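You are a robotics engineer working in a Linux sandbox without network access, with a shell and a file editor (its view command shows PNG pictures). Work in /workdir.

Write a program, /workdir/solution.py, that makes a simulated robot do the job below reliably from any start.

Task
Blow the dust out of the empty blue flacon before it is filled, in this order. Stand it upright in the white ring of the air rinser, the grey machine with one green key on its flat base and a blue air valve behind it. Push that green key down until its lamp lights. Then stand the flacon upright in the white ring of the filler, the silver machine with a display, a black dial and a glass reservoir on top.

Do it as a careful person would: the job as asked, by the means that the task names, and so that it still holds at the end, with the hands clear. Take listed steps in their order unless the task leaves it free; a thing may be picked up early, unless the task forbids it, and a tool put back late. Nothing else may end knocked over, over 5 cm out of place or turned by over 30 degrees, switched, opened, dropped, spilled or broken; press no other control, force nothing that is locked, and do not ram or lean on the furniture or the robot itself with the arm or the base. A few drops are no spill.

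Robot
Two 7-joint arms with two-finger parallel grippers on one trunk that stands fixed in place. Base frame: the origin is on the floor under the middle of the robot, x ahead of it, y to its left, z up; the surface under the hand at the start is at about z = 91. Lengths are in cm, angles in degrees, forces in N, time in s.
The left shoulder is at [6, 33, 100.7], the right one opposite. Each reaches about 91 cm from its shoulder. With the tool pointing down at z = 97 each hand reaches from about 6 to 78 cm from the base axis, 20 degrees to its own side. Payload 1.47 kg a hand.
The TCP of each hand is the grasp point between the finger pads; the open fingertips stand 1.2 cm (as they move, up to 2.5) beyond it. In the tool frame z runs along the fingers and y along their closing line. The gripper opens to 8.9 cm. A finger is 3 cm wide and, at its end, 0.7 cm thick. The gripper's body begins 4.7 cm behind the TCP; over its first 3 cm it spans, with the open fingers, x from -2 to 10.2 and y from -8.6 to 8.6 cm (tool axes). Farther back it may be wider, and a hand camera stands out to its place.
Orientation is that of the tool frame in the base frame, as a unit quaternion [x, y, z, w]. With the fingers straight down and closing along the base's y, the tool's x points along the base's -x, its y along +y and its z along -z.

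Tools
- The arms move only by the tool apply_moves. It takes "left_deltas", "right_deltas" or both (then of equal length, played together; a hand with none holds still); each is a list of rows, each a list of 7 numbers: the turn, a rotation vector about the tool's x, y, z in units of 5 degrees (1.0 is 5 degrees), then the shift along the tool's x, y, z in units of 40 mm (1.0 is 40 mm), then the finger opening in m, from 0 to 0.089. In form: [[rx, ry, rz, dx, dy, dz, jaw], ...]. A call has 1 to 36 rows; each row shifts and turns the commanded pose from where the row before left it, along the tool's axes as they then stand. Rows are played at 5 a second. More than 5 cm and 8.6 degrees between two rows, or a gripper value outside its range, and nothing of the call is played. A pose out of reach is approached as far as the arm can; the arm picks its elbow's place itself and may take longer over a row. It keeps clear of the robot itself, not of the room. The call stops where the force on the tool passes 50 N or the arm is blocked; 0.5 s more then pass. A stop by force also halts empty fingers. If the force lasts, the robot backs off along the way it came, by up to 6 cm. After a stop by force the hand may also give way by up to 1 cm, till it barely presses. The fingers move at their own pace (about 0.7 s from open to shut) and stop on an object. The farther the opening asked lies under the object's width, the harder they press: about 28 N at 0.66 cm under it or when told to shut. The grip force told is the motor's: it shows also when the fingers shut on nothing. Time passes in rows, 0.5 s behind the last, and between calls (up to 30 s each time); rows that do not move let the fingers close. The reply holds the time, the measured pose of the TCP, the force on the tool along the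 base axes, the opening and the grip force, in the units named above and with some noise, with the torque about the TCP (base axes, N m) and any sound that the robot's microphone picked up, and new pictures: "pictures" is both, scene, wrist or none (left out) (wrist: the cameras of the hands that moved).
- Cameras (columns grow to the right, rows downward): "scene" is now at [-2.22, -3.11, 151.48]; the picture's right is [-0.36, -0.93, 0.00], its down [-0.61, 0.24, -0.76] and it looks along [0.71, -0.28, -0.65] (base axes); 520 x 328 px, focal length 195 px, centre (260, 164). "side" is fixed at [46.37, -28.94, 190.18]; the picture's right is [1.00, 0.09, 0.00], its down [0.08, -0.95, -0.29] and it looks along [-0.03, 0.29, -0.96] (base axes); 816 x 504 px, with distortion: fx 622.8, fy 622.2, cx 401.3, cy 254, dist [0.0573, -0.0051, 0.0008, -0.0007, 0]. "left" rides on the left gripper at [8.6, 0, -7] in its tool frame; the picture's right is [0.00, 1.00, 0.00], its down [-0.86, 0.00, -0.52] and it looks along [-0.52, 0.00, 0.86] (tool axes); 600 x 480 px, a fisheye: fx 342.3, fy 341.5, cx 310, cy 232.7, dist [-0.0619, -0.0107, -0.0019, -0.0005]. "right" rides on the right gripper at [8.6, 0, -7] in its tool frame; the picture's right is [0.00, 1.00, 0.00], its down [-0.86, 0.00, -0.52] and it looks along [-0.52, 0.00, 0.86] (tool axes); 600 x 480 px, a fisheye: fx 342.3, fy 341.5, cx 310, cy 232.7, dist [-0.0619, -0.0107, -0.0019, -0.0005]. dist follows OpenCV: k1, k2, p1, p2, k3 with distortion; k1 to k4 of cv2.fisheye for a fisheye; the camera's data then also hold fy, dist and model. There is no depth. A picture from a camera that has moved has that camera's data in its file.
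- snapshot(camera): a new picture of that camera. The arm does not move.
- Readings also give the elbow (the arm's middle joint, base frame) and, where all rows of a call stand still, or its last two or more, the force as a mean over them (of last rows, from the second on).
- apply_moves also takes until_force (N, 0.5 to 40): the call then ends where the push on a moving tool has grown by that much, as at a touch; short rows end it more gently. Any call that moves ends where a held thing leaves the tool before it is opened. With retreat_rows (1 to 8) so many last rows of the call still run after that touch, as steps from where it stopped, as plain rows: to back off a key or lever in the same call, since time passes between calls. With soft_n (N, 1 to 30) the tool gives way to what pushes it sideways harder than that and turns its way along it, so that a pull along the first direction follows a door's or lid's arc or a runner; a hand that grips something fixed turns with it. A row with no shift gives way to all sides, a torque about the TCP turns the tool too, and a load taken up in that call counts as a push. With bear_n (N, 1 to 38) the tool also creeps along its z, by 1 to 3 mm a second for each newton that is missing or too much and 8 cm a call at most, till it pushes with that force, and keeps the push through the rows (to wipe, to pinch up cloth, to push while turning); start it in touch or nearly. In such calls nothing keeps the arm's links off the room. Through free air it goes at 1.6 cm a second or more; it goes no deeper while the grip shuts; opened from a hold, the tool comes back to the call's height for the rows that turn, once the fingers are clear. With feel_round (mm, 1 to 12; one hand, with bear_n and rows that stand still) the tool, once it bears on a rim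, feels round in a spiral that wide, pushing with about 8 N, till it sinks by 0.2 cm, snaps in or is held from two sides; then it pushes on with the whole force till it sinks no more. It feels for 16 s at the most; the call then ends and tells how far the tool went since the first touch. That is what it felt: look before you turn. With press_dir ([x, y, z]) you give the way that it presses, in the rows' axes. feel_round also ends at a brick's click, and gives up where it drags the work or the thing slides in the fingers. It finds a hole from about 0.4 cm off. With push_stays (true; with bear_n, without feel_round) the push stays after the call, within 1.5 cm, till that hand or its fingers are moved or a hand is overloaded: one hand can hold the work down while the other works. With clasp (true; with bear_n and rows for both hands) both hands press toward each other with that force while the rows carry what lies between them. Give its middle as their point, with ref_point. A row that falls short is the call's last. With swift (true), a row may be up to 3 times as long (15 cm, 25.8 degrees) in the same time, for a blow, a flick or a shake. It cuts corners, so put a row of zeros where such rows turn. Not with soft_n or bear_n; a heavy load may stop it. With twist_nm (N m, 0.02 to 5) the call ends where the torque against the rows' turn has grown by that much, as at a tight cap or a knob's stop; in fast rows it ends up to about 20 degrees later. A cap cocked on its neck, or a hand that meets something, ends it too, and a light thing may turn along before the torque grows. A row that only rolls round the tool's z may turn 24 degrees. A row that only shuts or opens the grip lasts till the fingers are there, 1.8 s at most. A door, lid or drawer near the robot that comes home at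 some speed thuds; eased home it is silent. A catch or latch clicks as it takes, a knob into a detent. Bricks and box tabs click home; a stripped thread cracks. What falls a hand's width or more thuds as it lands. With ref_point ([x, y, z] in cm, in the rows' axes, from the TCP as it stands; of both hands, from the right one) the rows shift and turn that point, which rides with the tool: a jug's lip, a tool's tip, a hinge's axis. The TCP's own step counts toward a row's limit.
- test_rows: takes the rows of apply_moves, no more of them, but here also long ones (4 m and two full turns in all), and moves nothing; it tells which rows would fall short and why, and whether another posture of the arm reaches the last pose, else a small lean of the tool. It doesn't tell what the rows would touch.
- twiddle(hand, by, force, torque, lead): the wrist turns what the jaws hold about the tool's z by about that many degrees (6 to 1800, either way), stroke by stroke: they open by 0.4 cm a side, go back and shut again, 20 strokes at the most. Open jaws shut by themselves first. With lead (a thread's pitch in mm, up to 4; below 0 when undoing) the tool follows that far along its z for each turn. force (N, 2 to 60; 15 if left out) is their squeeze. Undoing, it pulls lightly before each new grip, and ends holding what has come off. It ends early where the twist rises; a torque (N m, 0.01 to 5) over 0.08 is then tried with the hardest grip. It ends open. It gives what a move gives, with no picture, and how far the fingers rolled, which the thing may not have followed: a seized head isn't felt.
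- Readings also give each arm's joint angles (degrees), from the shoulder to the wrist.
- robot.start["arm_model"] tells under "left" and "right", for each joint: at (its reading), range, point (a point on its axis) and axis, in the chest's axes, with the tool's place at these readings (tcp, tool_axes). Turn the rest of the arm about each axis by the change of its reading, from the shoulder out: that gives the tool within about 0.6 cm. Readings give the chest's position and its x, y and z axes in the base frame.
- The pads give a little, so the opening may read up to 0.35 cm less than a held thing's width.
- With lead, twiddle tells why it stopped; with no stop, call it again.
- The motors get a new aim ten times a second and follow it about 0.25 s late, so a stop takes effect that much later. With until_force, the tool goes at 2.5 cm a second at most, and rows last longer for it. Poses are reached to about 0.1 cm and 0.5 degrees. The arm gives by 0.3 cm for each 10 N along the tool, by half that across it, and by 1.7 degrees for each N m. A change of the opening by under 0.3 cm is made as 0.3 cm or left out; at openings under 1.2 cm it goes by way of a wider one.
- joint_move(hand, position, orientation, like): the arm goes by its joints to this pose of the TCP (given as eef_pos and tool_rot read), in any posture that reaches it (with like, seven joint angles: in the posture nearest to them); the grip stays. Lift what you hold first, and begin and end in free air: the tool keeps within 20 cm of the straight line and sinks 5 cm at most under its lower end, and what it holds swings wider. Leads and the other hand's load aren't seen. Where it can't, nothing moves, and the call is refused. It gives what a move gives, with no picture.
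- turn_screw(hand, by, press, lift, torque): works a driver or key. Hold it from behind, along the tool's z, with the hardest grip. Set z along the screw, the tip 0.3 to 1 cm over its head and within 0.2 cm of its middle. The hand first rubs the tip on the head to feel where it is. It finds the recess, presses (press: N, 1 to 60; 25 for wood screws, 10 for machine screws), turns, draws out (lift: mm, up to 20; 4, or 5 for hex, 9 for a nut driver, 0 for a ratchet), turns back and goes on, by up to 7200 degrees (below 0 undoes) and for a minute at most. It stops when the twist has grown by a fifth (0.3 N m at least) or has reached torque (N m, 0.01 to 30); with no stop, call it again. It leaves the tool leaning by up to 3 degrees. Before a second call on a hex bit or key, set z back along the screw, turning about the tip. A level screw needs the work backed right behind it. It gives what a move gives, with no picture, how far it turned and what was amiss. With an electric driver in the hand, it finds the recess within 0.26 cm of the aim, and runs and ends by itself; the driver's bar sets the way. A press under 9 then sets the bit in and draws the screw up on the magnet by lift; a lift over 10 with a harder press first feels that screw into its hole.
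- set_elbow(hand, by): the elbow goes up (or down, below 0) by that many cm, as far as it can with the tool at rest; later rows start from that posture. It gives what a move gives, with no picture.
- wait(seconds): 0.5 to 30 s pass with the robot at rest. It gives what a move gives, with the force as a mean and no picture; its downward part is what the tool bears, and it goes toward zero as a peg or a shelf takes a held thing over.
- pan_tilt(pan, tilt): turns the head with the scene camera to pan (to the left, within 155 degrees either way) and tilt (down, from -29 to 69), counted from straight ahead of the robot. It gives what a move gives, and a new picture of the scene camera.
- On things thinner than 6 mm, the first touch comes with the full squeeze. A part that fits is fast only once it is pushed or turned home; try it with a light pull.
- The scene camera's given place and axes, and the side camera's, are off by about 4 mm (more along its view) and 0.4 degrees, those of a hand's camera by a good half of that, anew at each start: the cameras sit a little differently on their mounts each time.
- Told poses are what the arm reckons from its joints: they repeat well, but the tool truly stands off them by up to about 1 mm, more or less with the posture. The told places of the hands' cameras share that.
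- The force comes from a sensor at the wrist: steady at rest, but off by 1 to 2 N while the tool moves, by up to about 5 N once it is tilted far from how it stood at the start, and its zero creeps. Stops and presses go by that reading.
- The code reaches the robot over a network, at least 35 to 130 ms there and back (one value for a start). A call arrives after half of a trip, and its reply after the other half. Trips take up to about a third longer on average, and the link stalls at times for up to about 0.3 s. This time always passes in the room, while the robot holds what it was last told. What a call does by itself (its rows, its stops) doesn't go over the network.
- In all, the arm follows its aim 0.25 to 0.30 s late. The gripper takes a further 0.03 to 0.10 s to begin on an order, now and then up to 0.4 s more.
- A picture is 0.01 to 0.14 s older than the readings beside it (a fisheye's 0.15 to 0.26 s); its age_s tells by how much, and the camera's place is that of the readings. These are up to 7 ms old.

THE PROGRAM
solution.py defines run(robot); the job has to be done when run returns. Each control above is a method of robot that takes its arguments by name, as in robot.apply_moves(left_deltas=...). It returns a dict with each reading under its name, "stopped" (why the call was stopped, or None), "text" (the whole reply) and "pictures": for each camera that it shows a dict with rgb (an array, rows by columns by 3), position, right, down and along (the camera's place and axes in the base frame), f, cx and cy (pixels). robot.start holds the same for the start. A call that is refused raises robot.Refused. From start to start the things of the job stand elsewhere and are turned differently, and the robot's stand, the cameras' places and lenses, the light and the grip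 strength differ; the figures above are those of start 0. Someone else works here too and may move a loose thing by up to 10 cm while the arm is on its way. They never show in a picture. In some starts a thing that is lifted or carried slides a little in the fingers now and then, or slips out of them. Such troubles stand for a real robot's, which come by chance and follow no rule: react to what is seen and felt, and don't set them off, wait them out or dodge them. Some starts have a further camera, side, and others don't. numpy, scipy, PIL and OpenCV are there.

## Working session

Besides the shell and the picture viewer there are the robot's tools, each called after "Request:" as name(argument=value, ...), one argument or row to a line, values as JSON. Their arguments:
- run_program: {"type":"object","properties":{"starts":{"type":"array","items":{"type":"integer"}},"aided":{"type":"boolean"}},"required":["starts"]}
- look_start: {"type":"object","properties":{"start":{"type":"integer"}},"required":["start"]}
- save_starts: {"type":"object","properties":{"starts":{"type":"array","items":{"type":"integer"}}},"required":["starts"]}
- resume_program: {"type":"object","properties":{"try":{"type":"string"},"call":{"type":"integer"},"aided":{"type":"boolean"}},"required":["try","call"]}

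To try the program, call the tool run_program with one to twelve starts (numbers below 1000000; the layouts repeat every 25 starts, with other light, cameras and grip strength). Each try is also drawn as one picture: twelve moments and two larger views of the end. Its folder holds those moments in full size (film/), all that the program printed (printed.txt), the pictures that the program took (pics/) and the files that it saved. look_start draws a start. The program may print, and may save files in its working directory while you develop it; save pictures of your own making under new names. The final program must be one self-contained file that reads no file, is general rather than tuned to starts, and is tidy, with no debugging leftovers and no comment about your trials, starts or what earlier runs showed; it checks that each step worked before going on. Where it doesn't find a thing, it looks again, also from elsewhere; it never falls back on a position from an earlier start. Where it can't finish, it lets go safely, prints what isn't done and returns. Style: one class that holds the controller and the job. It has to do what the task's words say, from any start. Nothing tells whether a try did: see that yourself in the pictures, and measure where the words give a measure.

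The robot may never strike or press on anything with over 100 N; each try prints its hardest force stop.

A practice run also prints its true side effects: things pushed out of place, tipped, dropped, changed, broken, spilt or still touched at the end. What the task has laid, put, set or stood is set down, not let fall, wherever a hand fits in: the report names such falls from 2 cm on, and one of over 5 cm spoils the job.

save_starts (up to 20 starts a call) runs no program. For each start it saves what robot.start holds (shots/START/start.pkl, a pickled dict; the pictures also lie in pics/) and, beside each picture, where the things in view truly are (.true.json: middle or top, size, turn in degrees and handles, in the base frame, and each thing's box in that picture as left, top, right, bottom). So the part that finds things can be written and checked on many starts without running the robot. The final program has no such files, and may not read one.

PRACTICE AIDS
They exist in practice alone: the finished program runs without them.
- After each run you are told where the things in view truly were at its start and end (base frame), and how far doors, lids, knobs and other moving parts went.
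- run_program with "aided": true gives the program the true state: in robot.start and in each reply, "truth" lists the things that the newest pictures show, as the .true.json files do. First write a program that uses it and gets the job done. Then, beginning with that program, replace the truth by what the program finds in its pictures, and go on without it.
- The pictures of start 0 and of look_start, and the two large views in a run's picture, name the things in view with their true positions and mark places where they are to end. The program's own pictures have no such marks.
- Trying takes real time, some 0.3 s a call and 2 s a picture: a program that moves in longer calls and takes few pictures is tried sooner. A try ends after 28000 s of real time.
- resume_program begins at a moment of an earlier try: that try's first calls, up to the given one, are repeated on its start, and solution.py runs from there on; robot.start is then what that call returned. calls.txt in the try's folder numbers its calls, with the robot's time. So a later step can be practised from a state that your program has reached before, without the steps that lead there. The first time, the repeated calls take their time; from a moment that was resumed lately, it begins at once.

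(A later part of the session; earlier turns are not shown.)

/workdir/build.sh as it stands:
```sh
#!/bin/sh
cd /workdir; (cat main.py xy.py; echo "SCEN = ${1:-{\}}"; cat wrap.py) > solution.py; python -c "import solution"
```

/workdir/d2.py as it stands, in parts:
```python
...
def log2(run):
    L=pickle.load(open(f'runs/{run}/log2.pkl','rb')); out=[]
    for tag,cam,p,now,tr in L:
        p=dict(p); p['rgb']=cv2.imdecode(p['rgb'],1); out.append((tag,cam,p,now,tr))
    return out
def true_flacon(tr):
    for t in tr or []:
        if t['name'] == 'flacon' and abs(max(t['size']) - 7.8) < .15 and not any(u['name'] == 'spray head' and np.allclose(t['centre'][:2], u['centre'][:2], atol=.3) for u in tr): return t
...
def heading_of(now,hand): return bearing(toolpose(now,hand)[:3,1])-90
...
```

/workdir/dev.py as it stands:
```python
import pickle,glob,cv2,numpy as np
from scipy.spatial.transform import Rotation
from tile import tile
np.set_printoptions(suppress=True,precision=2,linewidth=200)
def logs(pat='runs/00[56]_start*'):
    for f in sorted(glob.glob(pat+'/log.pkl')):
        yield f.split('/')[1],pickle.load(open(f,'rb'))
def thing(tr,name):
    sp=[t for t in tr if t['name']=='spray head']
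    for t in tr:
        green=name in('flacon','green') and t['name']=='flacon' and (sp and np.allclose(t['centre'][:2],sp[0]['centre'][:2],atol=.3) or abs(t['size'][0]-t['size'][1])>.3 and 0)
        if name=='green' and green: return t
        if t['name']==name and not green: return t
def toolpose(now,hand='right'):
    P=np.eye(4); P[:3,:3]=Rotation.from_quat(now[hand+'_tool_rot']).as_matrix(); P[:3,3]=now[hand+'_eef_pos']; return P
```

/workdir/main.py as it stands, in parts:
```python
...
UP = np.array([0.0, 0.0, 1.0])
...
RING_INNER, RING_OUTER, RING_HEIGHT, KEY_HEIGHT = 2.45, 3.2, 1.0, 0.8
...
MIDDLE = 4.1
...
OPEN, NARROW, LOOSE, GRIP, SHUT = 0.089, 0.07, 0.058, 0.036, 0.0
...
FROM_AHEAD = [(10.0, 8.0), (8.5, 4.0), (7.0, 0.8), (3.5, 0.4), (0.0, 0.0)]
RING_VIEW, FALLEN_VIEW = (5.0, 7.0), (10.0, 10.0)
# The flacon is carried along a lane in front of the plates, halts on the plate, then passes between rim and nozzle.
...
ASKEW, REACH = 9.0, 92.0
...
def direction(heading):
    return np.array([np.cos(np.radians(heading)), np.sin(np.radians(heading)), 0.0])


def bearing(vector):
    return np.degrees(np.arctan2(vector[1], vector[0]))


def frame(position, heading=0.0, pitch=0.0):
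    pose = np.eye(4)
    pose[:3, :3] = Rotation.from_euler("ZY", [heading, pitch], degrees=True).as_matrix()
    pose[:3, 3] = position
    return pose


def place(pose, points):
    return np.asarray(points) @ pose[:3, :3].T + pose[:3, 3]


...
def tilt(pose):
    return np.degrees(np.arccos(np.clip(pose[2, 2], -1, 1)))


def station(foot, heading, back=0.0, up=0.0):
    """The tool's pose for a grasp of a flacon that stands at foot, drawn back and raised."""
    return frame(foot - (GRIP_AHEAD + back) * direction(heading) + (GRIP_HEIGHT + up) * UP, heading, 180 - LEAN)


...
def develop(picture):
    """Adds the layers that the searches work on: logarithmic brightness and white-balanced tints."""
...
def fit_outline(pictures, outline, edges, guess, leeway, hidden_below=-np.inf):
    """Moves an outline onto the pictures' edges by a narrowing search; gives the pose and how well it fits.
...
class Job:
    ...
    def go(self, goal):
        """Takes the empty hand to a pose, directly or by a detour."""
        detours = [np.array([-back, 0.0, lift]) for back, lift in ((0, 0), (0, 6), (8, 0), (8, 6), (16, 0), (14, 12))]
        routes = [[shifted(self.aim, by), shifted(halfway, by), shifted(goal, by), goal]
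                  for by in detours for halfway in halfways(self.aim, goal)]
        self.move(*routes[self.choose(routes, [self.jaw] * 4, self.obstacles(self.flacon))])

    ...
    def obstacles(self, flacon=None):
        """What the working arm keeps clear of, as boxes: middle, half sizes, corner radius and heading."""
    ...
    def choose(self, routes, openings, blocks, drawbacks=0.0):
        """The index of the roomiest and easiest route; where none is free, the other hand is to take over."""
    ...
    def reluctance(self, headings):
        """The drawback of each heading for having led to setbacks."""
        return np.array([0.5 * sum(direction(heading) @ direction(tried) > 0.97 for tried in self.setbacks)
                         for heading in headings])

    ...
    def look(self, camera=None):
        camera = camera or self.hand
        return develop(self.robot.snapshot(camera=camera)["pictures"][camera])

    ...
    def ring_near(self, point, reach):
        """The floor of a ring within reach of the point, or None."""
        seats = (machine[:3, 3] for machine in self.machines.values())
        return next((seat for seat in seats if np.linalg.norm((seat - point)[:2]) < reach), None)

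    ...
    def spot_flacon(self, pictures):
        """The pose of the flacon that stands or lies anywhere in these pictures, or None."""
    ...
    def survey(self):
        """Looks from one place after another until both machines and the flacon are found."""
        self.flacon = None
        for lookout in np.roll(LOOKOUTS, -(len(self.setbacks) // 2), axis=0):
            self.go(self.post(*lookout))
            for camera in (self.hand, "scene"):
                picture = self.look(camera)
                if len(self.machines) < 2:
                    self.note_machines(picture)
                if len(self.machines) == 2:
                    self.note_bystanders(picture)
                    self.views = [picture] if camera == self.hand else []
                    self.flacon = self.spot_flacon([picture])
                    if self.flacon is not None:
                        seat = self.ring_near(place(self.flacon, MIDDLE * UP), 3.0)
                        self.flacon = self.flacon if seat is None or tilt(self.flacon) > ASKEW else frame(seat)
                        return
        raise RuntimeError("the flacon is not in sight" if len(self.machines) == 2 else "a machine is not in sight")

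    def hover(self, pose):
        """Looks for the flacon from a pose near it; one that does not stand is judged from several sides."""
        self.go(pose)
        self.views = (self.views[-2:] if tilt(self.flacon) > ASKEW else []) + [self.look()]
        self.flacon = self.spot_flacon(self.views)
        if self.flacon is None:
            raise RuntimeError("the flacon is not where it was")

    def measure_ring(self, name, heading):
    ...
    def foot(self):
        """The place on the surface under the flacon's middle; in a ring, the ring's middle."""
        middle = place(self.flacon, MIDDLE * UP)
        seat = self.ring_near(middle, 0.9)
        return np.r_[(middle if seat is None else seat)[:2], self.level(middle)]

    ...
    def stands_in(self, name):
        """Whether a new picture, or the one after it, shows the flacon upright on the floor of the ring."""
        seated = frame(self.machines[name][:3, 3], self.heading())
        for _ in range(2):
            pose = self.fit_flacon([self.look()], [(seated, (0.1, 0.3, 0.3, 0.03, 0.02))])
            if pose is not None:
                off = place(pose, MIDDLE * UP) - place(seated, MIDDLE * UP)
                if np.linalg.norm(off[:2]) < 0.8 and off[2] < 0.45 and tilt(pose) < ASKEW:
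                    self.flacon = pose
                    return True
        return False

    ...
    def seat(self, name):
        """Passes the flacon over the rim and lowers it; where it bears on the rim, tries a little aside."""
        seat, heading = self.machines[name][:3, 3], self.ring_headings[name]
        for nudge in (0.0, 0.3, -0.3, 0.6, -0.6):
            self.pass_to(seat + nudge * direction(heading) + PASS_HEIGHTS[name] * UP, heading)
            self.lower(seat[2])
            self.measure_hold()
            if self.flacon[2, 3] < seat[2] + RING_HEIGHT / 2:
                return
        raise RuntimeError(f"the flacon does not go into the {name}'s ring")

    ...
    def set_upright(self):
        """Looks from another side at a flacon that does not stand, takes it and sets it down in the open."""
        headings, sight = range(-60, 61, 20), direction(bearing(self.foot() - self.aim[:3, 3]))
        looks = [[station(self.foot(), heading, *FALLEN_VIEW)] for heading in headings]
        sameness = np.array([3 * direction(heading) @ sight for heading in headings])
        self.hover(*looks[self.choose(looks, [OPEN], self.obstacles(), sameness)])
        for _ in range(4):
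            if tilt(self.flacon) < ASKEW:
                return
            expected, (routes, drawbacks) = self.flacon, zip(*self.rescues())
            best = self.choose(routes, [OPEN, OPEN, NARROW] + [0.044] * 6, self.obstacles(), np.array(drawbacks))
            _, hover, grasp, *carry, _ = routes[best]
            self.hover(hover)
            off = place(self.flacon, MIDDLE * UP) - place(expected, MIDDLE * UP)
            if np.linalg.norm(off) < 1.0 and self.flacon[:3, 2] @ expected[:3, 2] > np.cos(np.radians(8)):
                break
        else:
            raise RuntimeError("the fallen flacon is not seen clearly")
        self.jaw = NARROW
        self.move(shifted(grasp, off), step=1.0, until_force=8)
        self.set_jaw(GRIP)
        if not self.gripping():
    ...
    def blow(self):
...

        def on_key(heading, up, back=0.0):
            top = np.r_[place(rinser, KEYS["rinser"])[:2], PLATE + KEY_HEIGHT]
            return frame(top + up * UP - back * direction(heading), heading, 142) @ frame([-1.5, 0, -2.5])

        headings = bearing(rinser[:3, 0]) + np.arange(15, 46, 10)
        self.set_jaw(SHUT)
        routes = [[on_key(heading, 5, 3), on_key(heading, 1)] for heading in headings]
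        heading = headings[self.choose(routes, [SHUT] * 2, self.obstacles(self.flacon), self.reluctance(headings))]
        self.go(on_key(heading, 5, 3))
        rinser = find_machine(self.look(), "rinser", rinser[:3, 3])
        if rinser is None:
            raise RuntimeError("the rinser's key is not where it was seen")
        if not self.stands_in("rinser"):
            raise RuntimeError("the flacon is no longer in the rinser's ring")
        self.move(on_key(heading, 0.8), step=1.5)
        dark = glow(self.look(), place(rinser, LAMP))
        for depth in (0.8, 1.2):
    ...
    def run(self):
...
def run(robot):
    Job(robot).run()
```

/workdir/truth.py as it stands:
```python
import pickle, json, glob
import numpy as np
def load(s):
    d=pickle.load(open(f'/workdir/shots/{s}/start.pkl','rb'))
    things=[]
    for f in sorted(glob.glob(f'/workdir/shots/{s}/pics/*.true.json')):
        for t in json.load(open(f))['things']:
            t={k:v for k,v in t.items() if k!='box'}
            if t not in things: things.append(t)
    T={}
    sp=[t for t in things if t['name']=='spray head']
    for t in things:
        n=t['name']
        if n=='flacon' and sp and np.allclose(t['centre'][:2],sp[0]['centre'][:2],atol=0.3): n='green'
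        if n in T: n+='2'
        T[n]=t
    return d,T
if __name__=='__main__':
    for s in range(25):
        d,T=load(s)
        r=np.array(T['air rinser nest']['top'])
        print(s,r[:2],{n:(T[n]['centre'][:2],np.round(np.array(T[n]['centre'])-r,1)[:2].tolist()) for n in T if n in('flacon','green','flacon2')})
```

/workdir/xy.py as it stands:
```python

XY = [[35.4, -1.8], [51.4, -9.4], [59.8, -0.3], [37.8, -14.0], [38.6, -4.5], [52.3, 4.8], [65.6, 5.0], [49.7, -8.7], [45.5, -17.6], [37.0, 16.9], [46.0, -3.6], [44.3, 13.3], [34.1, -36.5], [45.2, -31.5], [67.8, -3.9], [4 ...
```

View /workdir/v50.png

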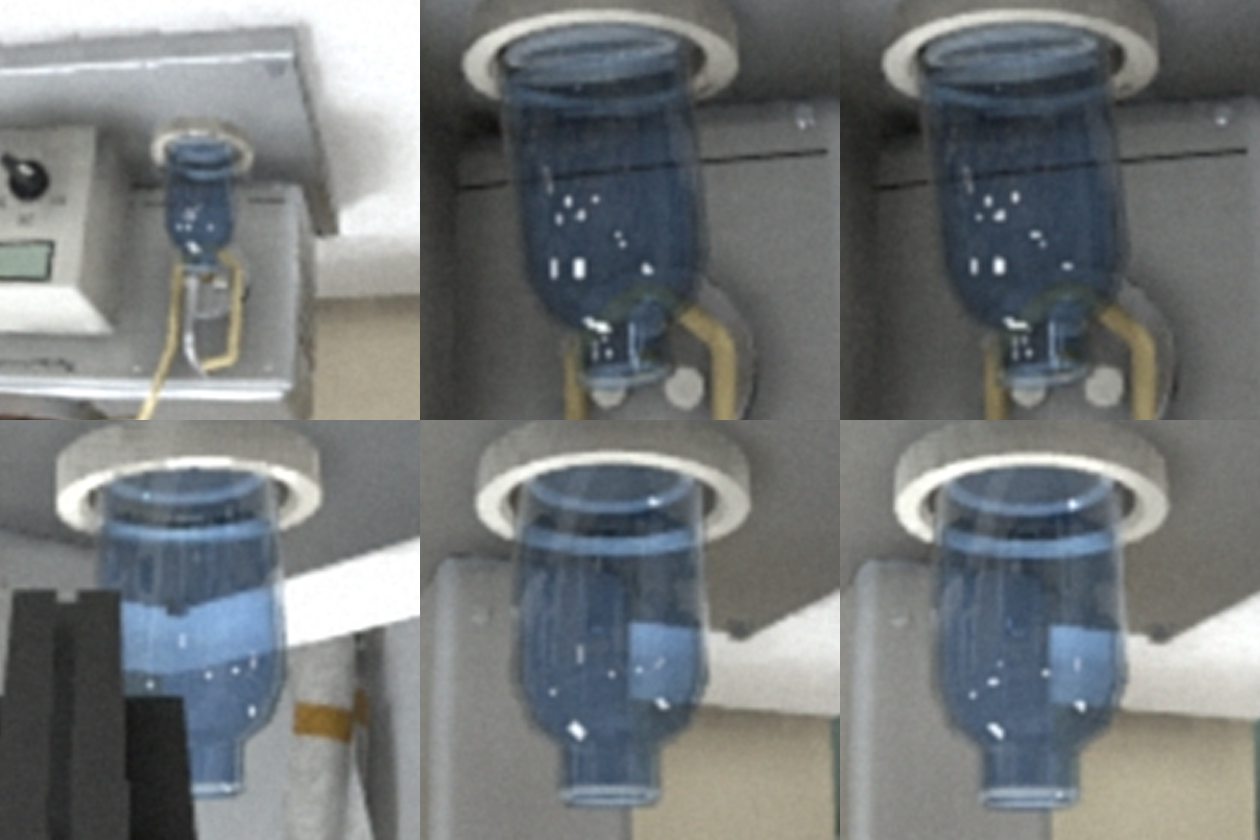

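```bash
cd /workdir && cat > t51.py <<'E'
import re,glob,numpy as np
rows=[]
for f in sorted(glob.glob('runs/0[012]*_start*/out.txt')):
    if int(f[5:8])<9: continue
    blow=None
    for l in open(f):
        m=re.search(r'blow #(\d)',l)
        if m: blow=int(m[1])
        m=re.search(r'stands_in +q([\d.]+) op([\d.]+) (.*)',l)
        if not m: continue
        ax=re.search(r'ax \[ *(\S+) +(\S+?) *\]',l); t=re.search(r'tilt (\d+)',l)
        rows.append((f[5:-8],float(m[1]),float(m[2]),blow if float(m[2])<1 else None,ax and (float(ax[1]),float(ax[2])),t and int(t[1])))
print(len(rows))
ok=[r for r in rows if r[4] and r[5]==0]
A=np.array([r[4] for r in ok]); print('abs pitch pct',np.percentile(abs(A[:,0]),[50,90,99,100]),'roll',np.percentile(abs(A[:,1]),[50,90,99,100]))
for b in (None,0,1,2,3):
    q=[r[1] for r in rows if r[3]==b and r[5]==0]; print(b,len(q),q and np.percentile(q,[0,5,25,50]))
print([r for r in rows if r[5]!=0 or not r[4] or abs(r[4][1])>1.8 or abs(r[4][0])>3])
E
python t51.py
```

```text
203
abs pitch pct [0.6   1.    1.504 1.6  ] roll [0.3   0.8   1.904 2.7  ]
None 99 [0.53 0.55 0.57 0.59]
0 90 [0.62   0.6745 0.7    0.72  ]
1 4 [0.56   0.5615 0.5675 0.57  ]
2 6 [0.4    0.4025 0.425  0.475 ]
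3 0 []
[('012_start3', 0.61, 8.88, None, (-0.1, 2.7), 0), ('013_start1', 0.57, 0.0, 1, (-0.8, 2.0), 0), ('013_start1', 0.56, 0.0, 1, (-0.3, 1.9), 0), ('017_start5', 0.63, 8.89, None, (-0.2, -2.4), 21), ('017_start5', 0.62, 0.0, 0, (0.6, -5.1), 21), ('017_start5', 0.64, 0.0, 0, (0.1, -4.5), 21), ('020_start23', 0.41, 0.0, 2, None, 0), ('020_start23', 0.4, 0.0, 2, None, 0), ('020_start23', 0.51, 8.87, None, (1.4, 5.9), 16)]
```

```bash
cd /workdir && cat > t52.py <<'E'
from d2 import *
import glob,sys,re
from multiprocessing import Pool
def one(run):
    out=[]
    try: L=log2(run)
    except Exception as e: return out
    s=int(run.split('start')[1])%25; T=load(s)[1]
    txt=open(f'runs/{run}/out.txt').read()
    rings={m[1]:np.array([float(x) for x in m[2].split(',')]) for m in re.finditer(r'ring (\w+) \w+ \S+ q[\d.]+ \(array\(\[([^\]]*)\]',txt)}
    for k,(tag,cam,p,now,tr) in enumerate(L):
        t=true_flacon(tr)
        if not t or cam=='scene' or tag not in('stands_in','hover') or not rings: continue
        name=min(rings,key=lambda n:np.linalg.norm(rings[n][:2]-t['centre'][:2])); seat=rings[name]
        if np.linalg.norm(seat[:2]-t['centre'][:2])>2.5 or t['tilt']>40: continue
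        p=develop(p); h=heading_of(now,cam); rim=seat[2]+1.05
        f=lambda g,lw: fit_outline([p],flacon_outline,flacon_edges,g,(*lw,0),rim)
        ps,qs=f(frame(seat,h),(0.1,0.3,0.3,0.03,0.02))
        fits=[f(frame(seat-0.7*direction(h+a)+0.6*UP,h+a,18),(0.25,0.25,0.1,0.05,0.05)) for a in range(0,360,45)]
        i=int(np.argmax([q for _,q in fits])); pl,ql=fits[i]
        out.append((run,k,tag,name,t['tilt'],round(qs,2),round(tilt(ps),1),round(ql,2),round(tilt(pl),1),45*i))
    return out
runs=[f[5:-9] for f in sorted(glob.glob('runs/0[12]*_start*/log2.pkl')) if int(f[5:8])>=12]
with Pool(6) as P: R=sum(P.map(one,runs),[])
pickle.dump(R,open('t52.pkl','wb'))
for r in R:
    if r[4]>2: print(r)
d=np.array([r[5]-r[7] for r in R if r[4]<=2]); print(len(d),np.percentile(d,[0,1,5,25,50]))
for r in sorted([r for r in R if r[4]<=2],key=lambda r:r[5]-r[7])[:12]: print(r)
E
nproc; OMP_NUM_THREADS=1 OPENBLAS_NUM_THREADS=1 timeout 550 python t52.py | sed 's/np.float[0-9]*//g'
```

```text
2
('016_start15', 13, 'hover', 'rinser', 26, (0.36), (0.3), (0.7), (21.4), 315)
('016_start15', 14, 'hover', 'rinser', 26, (0.32), (1.6), (0.6), (26.8), 315)
('017_start5', 17, 'hover', 'rinser', 21, (0.63), (2.3), (0.67), (16.7), 0)
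('017_start5', 18, 'stands_in', 'rinser', 21, (0.62), (2.5), (0.67), (18.0), 0)
('017_start5', 20, 'stands_in', 'rinser', 21, (0.62), (5.2), (0.69), (11.8), 315)
('017_start5', 23, 'stands_in', 'rinser', 21, (0.64), (4.4), (0.7), (16.2), 0)
('017_start5', 25, 'hover', 'rinser', 21, (0.64), (2.3), (0.69), (19.8), 0)
('020_start23', 59, 'hover', 'filler', 16, (0.5), (6.4), (0.58), (17.9), 0)
('020_start23', 60, 'stands_in', 'filler', 16, (0.52), (6.5), (0.57), (17.0), 45)
150 [-0.08 -0.06 -0.04 -0.01  0.  ]
('020_start23', 33, 'stands_in', 'rinser', 0, (0.4), (0.2), (0.48), (24.6), 180)
('020_start23', 32, 'stands_in', 'rinser', 0, (0.41), (0.3), (0.48), (22.7), 0)
('017_start2', 65, 'stands_in', 'filler', 0, (0.54), (0.8), (0.59), (16.1), 180)
('012_start3', 23, 'hover', 'rinser', 0, (0.62), (1.2), (0.66), (20.6), 180)
('016_start7', 37, 'stands_in', 'rinser', 0, (0.65), (0.9), (0.69), (15.6), 180)
('017_start2', 63, 'hover', 'filler', 0, (0.51), (2.3), (0.55), (14.6), 180)
('016_start15', 34, 'stands_in', 'rinser', 0, (0.47), (1.2), (0.51), (17.4), 180)
('014_start35', 16, 'stands_in', 'rinser', 0, (0.61), (0.5), (0.65), (18.3), 180)
('017_start2', 64, 'hover', 'filler', 0, (0.54), (0.4), (0.58), (15.9), 180)
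('017_start2', 66, 'stands_in', 'filler', 0, (0.55), (0.8), (0.59), (15.2), 180)
('014_start34', 16, 'stands_in', 'rinser', 0, (0.63), (1.0), (0.66), (14.0), 135)
('015_start1', 36, 'stands_in', 'rinser', 0, (0.63), (0.6), (0.66), (15.3), 180)
```

```bash
cd /workdir && cat > t53.py <<'E'
import re,glob,numpy as np
rows=[]
for f in sorted(glob.glob('runs/0[012]*_start*/out.txt')):
    if int(f[5:8])<9: continue
    rings={}; lines=open(f).read().split('\n')
    for i,l in enumerate(lines):
        m=re.search(r'ring (\w+) \w+ \S+ q[\d.]+ \(array\(\[([^\]]*)\]',l)
        if m: rings[m[1]]=np.array([float(x) for x in m[2].split(',')])
        if 'measure_hold' in l and i+1<len(lines) and 'stands_in' in lines[i+1]:
            at=re.search(r'at \[([^\]]*)\]',l); ax=re.search(r'ax \[([^\]]*)\]',l)
            if not at: continue
            at=np.array(at[1].split(),float); seat=min(rings.values(),key=lambda s:np.linalg.norm(s-at))
            rows.append((f[5:-8],round(at[2]-seat[2],2),ax and round(np.linalg.norm(np.array(ax[1].split(),float)),1)))
z=np.array([r[1] for r in rows]); print(len(z),np.percentile(z,[0,5,50,95,100])); print(sorted(rows,key=lambda r:-r[1])[:5]); print(sorted(rows,key=lambda r:-(r[2] or 99))[:5])
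E
python t53.py | sed 's/np.float[0-9]*//g'; grep -n "INJECT\|stands_in\|Setback" runs/017_start5/out.txt | cut -c1-170
```

```text
93 [-0.17  -0.02   0.08   0.174  0.3  ]
[('017_start2', (0.3), (0.6)), ('009_start11', (0.22), (4.0)), ('014_start32', (0.21), (1.7)), ('010_start16', (0.18), (3.3)), ('016_start9', (0.18), (0.7))]
[('010_start18', (0.13), (4.9)), ('010_start22', (0.03), (4.8)), ('014_start34', (0.07), (4.1)), ('009_start11', (0.22), (4.0)), ('010_start21', (0.12), (3.7))]
8:Setback: the flacon is not where it was.
20:INJECT ('rinser', 1.2, 0)
21:Setback: injected.
26: 18  69.3 stands_in        q0.63 op8.89 at [77.11 18.32 93.05] rel [ 11.18   0.31 -12.92] ax [-0.2 -2.4] err [-0.21  0.14 -0.35] tilt 21
29: 20  73.5 stands_in        q0.62 op0.00 at [77.12 18.42 93.04] rel [10.37  5.38 -8.69] ax [ 0.6 -5.1] err [-0.15  0.03 -0.38] tilt 21
33: 23  82.1 stands_in        q0.64 op0.00 at [77.18 18.46 93.03] rel [10.58  5.31 -8.74] ax [ 0.1 -4.5] err [-0.11  0.1  -0.39] tilt 21
48:Setback: the flacon has slid in the fingers.
62:INJECT ('filler', 5, 0)
63:Setback: injected.
88: 65 265.5 stands_in        q0.59 op8.89 at [ 77.18 -22.96  92.57] rel [ 11.31   0.14 -13.22] ax [0.3 0. ] err [ 0.27  0.14 -0.43] tilt 0
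```

```bash
cd /workdir && cat > ed1.py <<'E'
s=open('main.py').read()
def rep(a,b):
    global s
    assert s.count(a)==1,(s.count(a),a); s=s.replace(a,b)
rep('''                    if self.flacon is not None:
                        seat = self.ring_near(place(self.flacon, MIDDLE * UP), 3.0)
                        self.flacon = self.flacon if seat is None or tilt(self.flacon) > ASKEW else frame(seat)
                        return
''','''                    if self.flacon is not None:
                        if self.ring_near(self.foot(), 3.0) is not None:  # it may be leaning on the rim
                            self.look_round()
                            self.look_round()
                        return
''')
rep('''    def hover(self, pose):
        """Looks for the flacon from a pose near it; one that does not stand is judged from several sides."""
        self.go(pose)
        self.views = (self.views[-2:] if tilt(self.flacon) > ASKEW else []) + [self.look()]
        self.flacon = self.spot_flacon(self.views)
        if self.flacon is None:
            raise RuntimeError("the flacon is not where it was")
''','''    def hover(self, pose, earlier=()):
        """Looks for the flacon from a pose near it, and judges by these earlier pictures too."""
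        self.go(pose)
        self.views = [*earlier, self.look()]
        self.flacon = self.spot_flacon(self.views)
        if self.flacon is None:
            raise RuntimeError("the flacon is not where it was")

    def look_round(self):
        """Looks at the flacon from another side as well, as a lean along the line of sight hardly shows."""
        headings, sight = range(-45, 46, 15), direction(bearing(self.foot() - self.aim[:3, 3]))
        looks = [[station(self.foot(), heading, *SIDE_VIEW)] for heading in headings]
        drawbacks = self.reluctance(headings) + [4 * direction(heading) @ sight for heading in headings]
        self.hover(*looks[self.choose(looks, [OPEN], self.obstacles(), drawbacks)], self.views[-2:])
''')
rep('RING_VIEW, FALLEN_VIEW =','RING_VIEW, SIDE_VIEW =')
rep('''        headings, sight = range(-60, 61, 20), direction(bearing(self.foot() - self.aim[:3, 3]))
        looks = [[station(self.foot(), heading, *FALLEN_VIEW)] for heading in headings]
        sameness = np.array([3 * direction(heading) @ sight for heading in headings])
        self.hover(*looks[self.choose(looks, [OPEN], self.obstacles(), sameness)])
        for _ in range(4):''','''        self.look_round()
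        for _ in range(4):''')
rep('            self.hover(hover)\n','            self.hover(hover, self.views[-2:])\n')
rep('off[2] < 0.45 and tilt(pose) < ASKEW:','off[2] < 0.45 and tilt(pose) < ASKEW / 2:')
rep('            if self.flacon[2, 3] < seat[2] + RING_HEIGHT / 2:','            if self.flacon[2, 3] < seat[2] + 0.4 * RING_HEIGHT and tilt(self.flacon) < ASKEW:')
rep('''        heading = headings[self.choose(routes, [SHUT] * 2, self.obstacles(self.flacon), self.reluctance(headings))]
''','''        drawbacks = self.reluctance(headings) + 0.04 * headings  # turned farther, the fingers hide the flacon
        heading = headings[self.choose(routes, [SHUT] * 2, self.obstacles(self.flacon), drawbacks)]
''')
open('main.py','w').write(s)
E
python ed1.py && ./build.sh "{23:[('rinser',1.0,0),('filler',1.0,0)], 5:[('rinser',1.2,0),('filler',0.0,0)], 12:[('rinser',0.0,0),('filler',1.1,0)], 2:[('rinser',-1.1,0),('filler',0.3,0,1.0)]}"
```

```text
(no output)
```

Request:
run_program(
  starts=[23,5,12,2],
  aided=true,
)

```text
start 23: the program ran to its end; ended at 478 s after 179 calls; force stops 0; side effects: flacon tipped; picture: runs/021_start23/film.png
truly, at the start (base frame, cm): flacon middle [55.6, 8.0, 94.9], turned -8.0 degrees; air rinser nest top [77.0, 18.0, 93.0], turned -90.0 degrees; blow key of the air rinser middle [71.5, 11.4, 93.4], slid to -0.0 (shut 0.0, open 0.3); filler nest top [77.0, -23.0, 93.0], turned -90.0 degrees; polishing cloth middle [57.7, 34.2, 91.1], its own corners [[66.0, 25.4, 91.1], [66.6, 42.1, 91.2], [49.9, 42.8, 91.1], [49.3, 26.1, 91.2]], 100% lying open
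truly, at the end (base frame, cm): flacon middle [78.7, 17.8, 96.0], turned 51.0 degrees; air rinser nest top [77.0, 18.0, 93.0], turned -90.0 degrees; blow key of the air rinser middle [71.5, 11.4, 93.4], slid to -0.0 (shut 0.0, open 0.3); filler nest top [77.0, -23.0, 93.0], turned -90.0 degrees; air valve of the air rinser middle [90.8, 18.0, 113.5], turned to 90.0 degrees (shut 0.0, open 90.0); polishing cloth middle [57.7, 34.2, 91.1], its own corners [[66.0, 25.4, 91.1], [66.6, 42.1, 91.2], [49.9, 42.8, 91.1], [49.3, 26.1, 91.2]], 100% lying open; top left bottling bench drawer middle [72.7, 13.6, 78.7], slid to 0.0 (shut 0.0, open 47.5); second left bottling bench drawer middle [72.7, 13.6, 64.1], slid to 0.0 (shut 0.0, open 47.5)
truly, parts that move: blow key of the air rinser slides from 0 (shut) to 3 (open) mm: -0 at the start, -0 to -0 on the way, -0 at the end; air valve of the air rinser turns from 0 (shut) to 90 (open) degrees: 90 at the start, 90 to 90 on the way, 90 at the end; top left bottling bench drawer slides from 0 (shut) to 475 (open) mm: 0 at the start, 0 to 0 on the way, 0 at the end; second left bottling bench drawer slides from 0 (shut) to 475 (open) mm: 0 at the start, 0 to 0 on the way, 0 at the end; dose dial of the flacon filler turns from 0 (shut) to 120 (open) degrees: 0 at the start, 0 to 0 on the way, 0 at the end
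Setback: injected.
Setback: the arm finds no free way.
Setback: the arm finds no free way.
Setback: the arm finds no free way.
Setback: the arm finds no free way.
Setback: the arm finds no free way.
Setback: the arm finds no free way.
Setback: the arm finds no free way.
Setback: the arm finds no free way.
Setback: the arm finds no free way.
Setback: the arm finds no free way.
Setback: the arm finds no free way.
Setback: the arm finds no free way.
Setback: the arm finds no free way.
Not done: the flacon does not stand in the filler's ring and is not blown out.
time
478.2

start 5: the program ran to its end; ended at 436 s after 163 calls; force stops 0; side effects: flacon tipped; picture: runs/021_start5/film.png
truly, at the start (base frame, cm): flacon middle [52.3, 4.8, 94.9], turned 64.0 degrees; air rinser nest top [77.0, 18.0, 93.0], turned -90.0 degrees; blow key of the air rinser middle [71.5, 11.4, 93.4], slid to -0.0 (shut 0.0, open 0.3); filler nest top [77.0, -23.0, 93.0], turned -90.0 degrees
truly, at the end (base frame, cm): flacon middle [78.9, 18.0, 96.0], turned 75.0 degrees; air rinser nest top [77.0, 18.0, 93.0], turned -90.0 degrees; blow key of the air rinser middle [71.5, 11.4, 93.4], slid to -0.0 (shut 0.0, open 0.3); filler nest top [77.0, -23.0, 93.0], turned -90.0 degrees; air valve of the air rinser middle [90.8, 18.0, 113.5], turned to 90.0 degrees (shut 0.0, open 90.0); polishing cloth middle [57.7, 34.2, 91.1], its own corners [[66.0, 25.4, 91.1], [66.6, 42.1, 91.2], [49.9, 42.8, 91.1], [49.3, 26.1, 91.2]], 100% lying open; top left bottling bench drawer middle [72.7, 13.6, 78.7], slid to 0.0 (shut 0.0, open 47.5); second left bottling bench drawer middle [72.7, 13.6, 64.1], slid to 0.0 (shut 0.0, open 47.5)
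truly, parts that move: blow key of the air rinser slides from 0 (shut) to 3 (open) mm: -0 at the start, -0 to -0 on the way, -0 at the end; air valve of the air rinser turns from 0 (shut) to 90 (open) degrees: 90 at the start, 90 to 90 on the way, 90 at the end; top left bottling bench drawer slides from 0 (shut) to 475 (open) mm: 0 at the start, 0 to 0 on the way, 0 at the end; second left bottling bench drawer slides from 0 (shut) to 475 (open) mm: 0 at the start, 0 to 0 on the way, 0 at the end; dose dial of the flacon filler turns from 0 (shut) to 120 (open) degrees: 0 at the start, 0 to 0 on the way, 0 at the end
Setback: injected.
Setback: the arm finds no free way.
Setback: the arm finds no free way.
Setback: the arm finds no free way.
Setback: the arm finds no free way.
Setback: the arm finds no free way.
Setback: the arm finds no free way.
Setback: the arm finds no free way.
Setback: the arm finds no free way.
Setback: the arm finds no free way.
Setback: the arm finds no free way.
Setback: the arm finds no free way.
Setback: the arm finds no free way.
Setback: the arm finds no free way.
Not done: the flacon does not stand in the filler's ring and is not blown out.
time
436.3

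start 12: the program ran to its end; ended at 152 s after 89 calls; force stops 0; side effects: none; picture: runs/021_start12/film.png
truly, at the start (base frame, cm): flacon middle [34.1, -36.5, 94.9], turned -145.0 degrees; air rinser nest top [52.0, 18.0, 93.0], turned -90.0 degrees; blow key of the air rinser middle [46.5, 11.4, 93.4], slid to -0.0 (shut 0.0, open 0.3); filler nest top [52.0, -23.0, 93.0], turned -90.0 degrees; power switch of the flacon filler middle [51.6, -41.0, 105.9], turned to -0.0 degrees (shut 0.0, open 50.0); dose dial of the flacon filler middle [47.9, -32.8, 97.2], turned to 0.0 degrees (shut 0.0, open 120.0); air valve of the air rinser middle [65.8, 18.0, 113.5], turned to 90.0 degrees (shut 0.0, open 90.0); fill key of the flacon filler middle [48.6, -40.5, 95.8], slid to -0.0 (shut 0.0, open 0.3); polishing cloth middle [32.7, 34.3, 91.1], its own corners [[41.0, 25.4, 91.1], [41.5, 42.1, 91.2], [24.8, 42.8, 91.1], [24.3, 26.1, 91.2]], 100% lying open; top left bottling bench drawer middle [47.7, 13.6, 78.7], slid to 0.0 (shut 0.0, open 47.5)
truly, at the end (base frame, cm): flacon middle [51.9, -22.9, 96.9], turned -90.0 degrees; air rinser nest top [52.0, 18.0, 93.0], turned -90.0 degrees; blow key of the air rinser middle [46.5, 11.4, 93.4], slid to -0.0 (shut 0.0, open 0.3); filler nest top [52.0, -23.0, 93.0], turned -90.0 degrees; polishing cloth middle [32.7, 34.3, 91.1], its own corners [[41.0, 25.4, 91.1], [41.5, 42.1, 91.2], [24.8, 42.8, 91.1], [24.3, 26.1, 91.2]], 100% lying open; dose dial of the flacon filler middle [47.9, -32.8, 97.2], turned to 0.0 degrees (shut 0.0, open 120.0); power switch of the flacon filler middle [51.6, -41.0, 105.9], turned to -0.0 degrees (shut 0.0, open 50.0); fill key of the flacon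 filler middle [48.6, -40.5, 95.8], slid to -0.0 (shut 0.0, open 0.3); air valve of the air rinser middle [65.8, 18.0, 113.5], turned to 90.0 degrees (shut 0.0, open 90.0)
truly, parts that move: blow key of the air rinser slides from 0 (shut) to 3 (open) mm: -0 at the start, -0 to 3 on the way, -0 at the end; power switch of the flacon filler turns from 0 (shut) to 50 (open) degrees: -0 at the start, -0 to -0 on the way, -0 at the end; dose dial of the flacon filler turns from 0 (shut) to 120 (open) degrees: 0 at the start, 0 to 0 on the way, 0 at the end; air valve of the air rinser turns from 0 (shut) to 90 (open) degrees: 90 at the start, 90 to 90 on the way, 90 at the end; fill key of the flacon filler slides from 0 (shut) to 3 (open) mm: -0 at the start, -0 to -0 on the way, -0 at the end; top left bottling bench drawer slides from 0 (shut) to 475 (open) mm: 0 at the start, 0 to 0 on the way, 0 at the end; second left bottling bench drawer slides from 0 (shut) to 475 (open) mm: 0 at the start, 0 to 0 on the way, 0 at the end; pump switch of the vacuum tester turns from 0 (shut) to 50 (open) degrees: -0 at the start, -0 to -0 on the way, -0 at the end
Setback: injected.
Setback: injected.
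Done: the flacon is blown out and stands in the filler's ring.
time
152.0

start 2: the program ran to its end; ended at 634 s after 270 calls; force stops 0; side effects: none; picture: runs/021_start2/film.png
truly, at the start (base frame, cm): flacon middle [59.8, -0.3, 94.9], turned -108.0 degrees; air rinser nest top [72.0, 23.0, 93.0], turned -90.0 degrees; blow key of the air rinser middle [66.5, 16.4, 93.4], slid to -0.0 (shut 0.0, open 0.3); filler nest top [72.0, -18.0, 93.0], turned -90.0 degrees; dose dial of the flacon filler middle [67.9, -27.8, 97.2], turned to 0.0 degrees (shut 0.0, open 120.0); polishing cloth middle [52.7, 39.3, 91.1], its own corners [[61.0, 30.4, 91.1], [61.5, 47.1, 91.2], [44.8, 47.8, 91.1], [44.3, 31.1, 91.2]], 100% lying open; power switch of the flacon filler middle [71.6, -36.0, 105.9], turned to -0.0 degrees (shut 0.0, open 50.0)
truly, at the end (base frame, cm): flacon middle [72.0, -18.5, 97.3], turned 23.0 degrees; air rinser nest top [72.0, 23.0, 93.0], turned -90.0 degrees; blow key of the air rinser middle [66.5, 16.4, 93.4], slid to -0.0 (shut 0.0, open 0.3); filler nest top [72.0, -18.0, 93.0], turned -90.0 degrees; dose dial of the flacon filler middle [67.9, -27.8, 97.2], turned to 0.0 degrees (shut 0.0, open 120.0); power switch of the flacon filler middle [71.6, -36.0, 105.9], turned to -0.0 degrees (shut 0.0, open 50.0); fill key of the flacon filler middle [68.6, -35.5, 95.8], slid to -0.0 (shut 0.0, open 0.3); spray head middle [64.4, -49.0, 99.4], turned 90.0 degrees; flacon middle [64.4, -49.0, 94.9], turned 90.0 degrees; large beaker middle [85.0, -51.0, 95.8], turned -85.0 degrees; perfume box middle [107.0, -19.0, 128.0], turned -90.0 degrees; perfume box middle [107.0, -12.4, 128.0], turned -90.0 degrees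; air valve of the air rinser middle [85.8, 23.0, 113.5], turned to 90.0 degrees (shut 0.0, open 90.0); perfume box middle [107.0, -25.6, 128.0], turned -90.0 degrees; polishing cloth middle [52.7, 39.3, 91.1], its own corners [[61.0, 30.4, 91.1], [61.5, 47.1, 91.2], [44.8, 47.8, 91.1], [44.3, 31.1, 91.2]], 100% lying open
truly, parts that move: blow key of the air rinser slides from 0 (shut) to 3 (open) mm: -0 at the start, -0 to 3 on the way, -0 at the end; dose dial of the flacon filler turns from 0 (shut) to 120 (open) degrees: 0 at the start, 0 to 0 on the way, 0 at the end; power switch of the flacon filler turns from 0 (shut) to 50 (open) degrees: -0 at the start, -0 to -0 on the way, -0 at the end; air valve of the air rinser turns from 0 (shut) to 90 (open) degrees: 90 at the start, 90 to 90 on the way, 90 at the end; top left bottling bench drawer slides from 0 (shut) to 475 (open) mm: 0 at the start, 0 to 0 on the way, 0 at the end; second left bottling bench drawer slides from 0 (shut) to 475 (open) mm: 0 at the start, 0 to 0 on the way, 0 at the end; fill key of the flacon filler slides from 0 (shut) to 3 (open) mm: -0 at the start, -0 to -0 on the way, -0 at the end
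Setback: injected.
Setback: the arm finds no free way.
Setback: the arm finds no free way.
Setback: the arm finds no free way.
Setback: the arm finds no free way.
Setback: the arm finds no free way.
Setback: the arm finds no free way.
Setback: the arm finds no free way.
Setback: the arm finds no free way.
Setback: the arm finds no free way.
Setback: the arm finds no free way.
Setback: the arm finds no free way.
Setback: the arm finds no free way.
Setback: injected.
Not done: the flacon does not stand in the filler's ring.
time
634.0
```

```bash
cd /workdir && cp main.py solution.py; for s in 23 5 2; do echo == $s; sed -n '/INJECT/,$p' runs/021_start$s/out.txt | cut -c1-190 | head -26; done
```

```text
== 23
INJECT ('rinser', 1.0, 0)
Setback: injected.
 12  49.0 survey           q0.52 op8.87 at [82.   20.6  91.21] rel [ 45.19  34.82 -30.66] ax TILT 41 to -110 err [ 2.39  0.63 -1.83] tilt 75
   look_round #4/7 room 3.0 strain 0.1 travel 2.0
 13  53.5 hover            q0.47 op8.87 at [75.58 17.86 94.67] rel [  5.87   1.15 -13.27] ax TILT 82 to -5 err [ 0.61 -0.48 -0.78] tilt 75
   no way set_upright -5.0
Setback: the arm finds no free way.
 14  72.3 survey           q0.55 op8.87 at [75.99 17.65 92.78] rel [ 43.52   3.83 -29.26] ax TILT 11 to -124 err [-3.17 -0.47  0.62] tilt 75
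   look_round #6/7 room 7.5 strain 0.0 travel 1.7
 15  76.3 hover            q0.54 op8.87 at [74.37 17.19 95.53] rel [ 10.42   0.9  -12.42] ax TILT 82 to 2 err [-0.69 -0.01  0.1 ] tilt 75
   look_round #3/7 room 5.2 strain 0.0 travel 1.7
 16  80.9 hover            q0.49 op8.87 at [74.7  17.58 95.41] rel [  7.48   0.16 -12.58] ax TILT 81 to -0 err [-0.14 -0.24 -0.01] tilt 75
   look_round #6/7 room 4.6 strain 0.0 travel 1.9
 17  87.0 hover            q0.53 op8.87 at [74.71 17.97 95.1 ] rel [  8.66   3.1  -12.88] ax TILT 77 to -5 err [-0.28  0.01 -0.02] tilt 75
   no way set_upright -1.9098907709121704
Setback: the arm finds no free way.
 18 107.3 survey           q0.40 op8.87 None err [78.7, 17.8, 96.0] tilt 75
 19 107.3 survey           q0.58 op8.87 at [76.78 17.15 92.76] rel [ 41.07  30.89 -29.24] ax [-3.4  1.5] err [-2.08 -0.72  0.65] tilt 75
   look_round #3/7 room 6.4 strain 0.4 travel 2.2
 20 111.8 hover            q0.55 op8.87 at [75.37 17.67 95.27] rel [  9.05   0.4  -12.75] ax TILT 82 to -9 err [ 0.49 -0.7  -0.16] tilt 75
   look_round #5/7 room 4.6 strain 0.2 travel 1.3
   go #4/6 room 4.6 strain 0.2 travel 3.0
 21 116.7 hover            q0.53 op8.87 at [74.69 17.63 94.91] rel [  7.37   3.2  -13.08] ax TILT 74 to -7 err [-0.57 -0.4   0.  ] tilt 75
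   look_round #3/7 room 4.5 strain 0.5 travel 1.3
 22 121.1 hover            q0.51 op8.87 at [74.46 17.57 94.99] rel [  6.81   0.64 -13.04] ax TILT 74 to -7 err [-0.52 -0.7   0.05] tilt 75
   no way set_upright -5.0
== 5
INJECT ('rinser', 1.2, 0)
Setback: injected.
 12  50.4 survey           q0.56 op8.89 at [75.23 16.15 97.13] rel [ 38.78  29.66 -24.94] ax TILT 107 to 17 err [-0.05 -0.74 -0.03] tilt 79
   look_round #3/7 room 4.4 strain 0.6 travel 2.2
 13  54.7 hover            q0.48 op8.89 at [75.68 19.08 94.5 ] rel [  7.84   1.82 -13.62] ax TILT 79 to -16 err [ 0.46  0.01 -0.74] tilt 79
   look_round #5/7 room 4.2 strain 0.4 travel 1.3
   go #4/6 room 4.4 strain 0.4 travel 3.0
 14  61.0 hover            q0.48 op8.89 at [75.33 18.89 94.78] rel [  8.06   3.09 -13.31] ax TILT 79 to -13 err [ 0.15 -0.06 -0.47] tilt 79
   look_round #4/7 room 4.4 strain 0.0 travel 0.7
 15  67.1 hover            q0.49 op8.89 at [75.34 18.89 94.8 ] rel [  7.63   2.   -13.38] ax TILT 79 to -13 err [ 0.17  0.01 -0.43] tilt 79
   no way set_upright -5.0
Setback: the arm finds no free way.
   go #3/6 room 5.5 strain 0.0 travel 3.8
 16  88.8 survey           q0.54 op8.89 at [76.05 18.56 96.16] rel [ 43.76   4.81 -25.79] ax TILT 90 to -10 err [ 0.98 -0.2   0.18] tilt 79
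   look_round #6/7 room 3.9 strain 0.2 travel 1.9
 17  93.2 hover            q0.58 op8.89 at [75.07 18.48 95.69] rel [  8.34   3.98 -12.3 ] ax TILT 81 to -10 err [-0.15 -0.11  0.28] tilt 79
   look_round #3/7 room 3.5 strain 0.0 travel 1.9
 18  98.0 hover            q0.55 op8.89 at [75.13 18.65 95.63] rel [  7.38   1.03 -12.34] ax TILT 81 to -11 err [ 0.02 -0.08  0.23] tilt 79
   look_round #6/7 room 4.0 strain 0.0 travel 2.0
 19 105.2 hover            q0.59 op8.89 at [75.08 18.72 95.55] rel [  9.13   3.47 -12.4 ] ax TILT 80 to -12 err [-0.09 -0.    0.23] tilt 79
   no way set_upright -1.9634391069412231
Setback: the arm finds no free way.
 20 126.0 survey           q0.40 op8.89 None err [78.9, 18.0, 96.0] tilt 79
 21 126.0 survey           q0.63 op8.89 at [76.43 17.73 92.49] rel [ 40.71  31.37 -29.67] ax [-0.7 -4.2] err [-2.49 -0.77  0.38] tilt 79
   look_round #3/7 room 6.9 strain 0.3 travel 2.0
 22 130.6 hover            q0.54 op8.89 at [75.82 18.8  95.05] rel [ 10.55   1.49 -13.02] ax TILT 86 to -11 err [ 0.74  0.05 -0.66] tilt 79
== 2
INJECT ('rinser', -1.1, 0)
Setback: injected.
 13  54.5 survey           q0.54 op8.87 at [70.51 21.24 92.14] rel [ 33.75  34.32 -29.82] ax TILT 8 to 139 err [0.53 0.93 0.01] tilt 90
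   look_round #3/7 room 7.5 strain 0.2 travel 2.1
 14  58.8 hover            q0.55 op8.87 at [72.37 23.1  96.09] rel [ 13.54   1.53 -12.07] ax TILT 88 to -147 err [-0.4   0.28  0.26] tilt 90
   look_round #6/7 room 7.6 strain 0.3 travel 2.3
 15  63.7 hover            q0.57 op8.87 at [72.56 23.16 96.05] rel [ 15.42  -0.96 -12.04] ax TILT 91 to -143 err [0.04 0.1  0.01] tilt 90
   look_round #3/7 room 8.1 strain 0.0 travel 2.2
 16  70.1 hover            q0.63 op8.87 at [72.6  23.18 96.06] rel [ 14.5    2.41 -12.09] ax TILT 91 to -143 err [-0.    0.12 -0.01] tilt 90
   no way set_upright -0.4256095886230469
Setback: the arm finds no free way.
 17  90.0 survey           q0.54 op8.87 at [72.78 22.33 94.84] rel [ 40.7    8.79 -27.27] ax TILT 80 to -152 err [-0.12 -0.19 -0.5 ] tilt 90
   look_round #6/7 room 9.7 strain 0.0 travel 1.8
 18  94.0 hover            q0.57 op8.87 at [72.91 23.18 95.68] rel [ 15.85  -0.69 -12.32] ax TILT 90 to -143 err [ 0.3  -0.13 -0.33] tilt 90
   no way set_upright -0.6530189514160156
Setback: the arm finds no free way.
 19 112.5 survey           q0.55 op8.87 at [70.6  21.66 94.38] rel [ 34.62  34.89 -27.61] ax TILT 91 to 36 err [ 3.94  3.62 -1.71] tilt 90
   look_round #4/7 room 4.1 strain 0.0 travel 2.0
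 20 116.9 hover            q0.57 op8.87 at [72.67 23.35 96.24] rel [  9.76  -0.28 -11.73] ax TILT 91 to -143 err [0.13 0.3  0.17] tilt 90
   look_round #5/7 room 4.6 strain 0.0 travel 0.8
 21 120.9 hover            q0.59 op8.87 at [72.65 23.35 96.16] rel [ 15.26   0.59 -11.84] ax TILT 91 to -142 err [0.19 0.2  0.1 ] tilt 90
   look_round #3/7 room 8.1 strain 0.0 travel 1.2
 22 127.1 hover            q0.63 op8.87 at [72.58 23.32 96.19] rel [ 14.25   2.6  -11.8 ] ax TILT 92 to -142 err [-0.01  0.24  0.09] tilt 90
   no way set_upright -0.3080101013183594
Setback: the arm finds no free way.
 23 147.8 survey           q0.57 op8.87 at [68.56 19.91 95.61] rel [ 28.76 -22.7  -26.48] ax TILT 99 to 25 err [ 2.57 -0.8  -0.98] tilt 90
```

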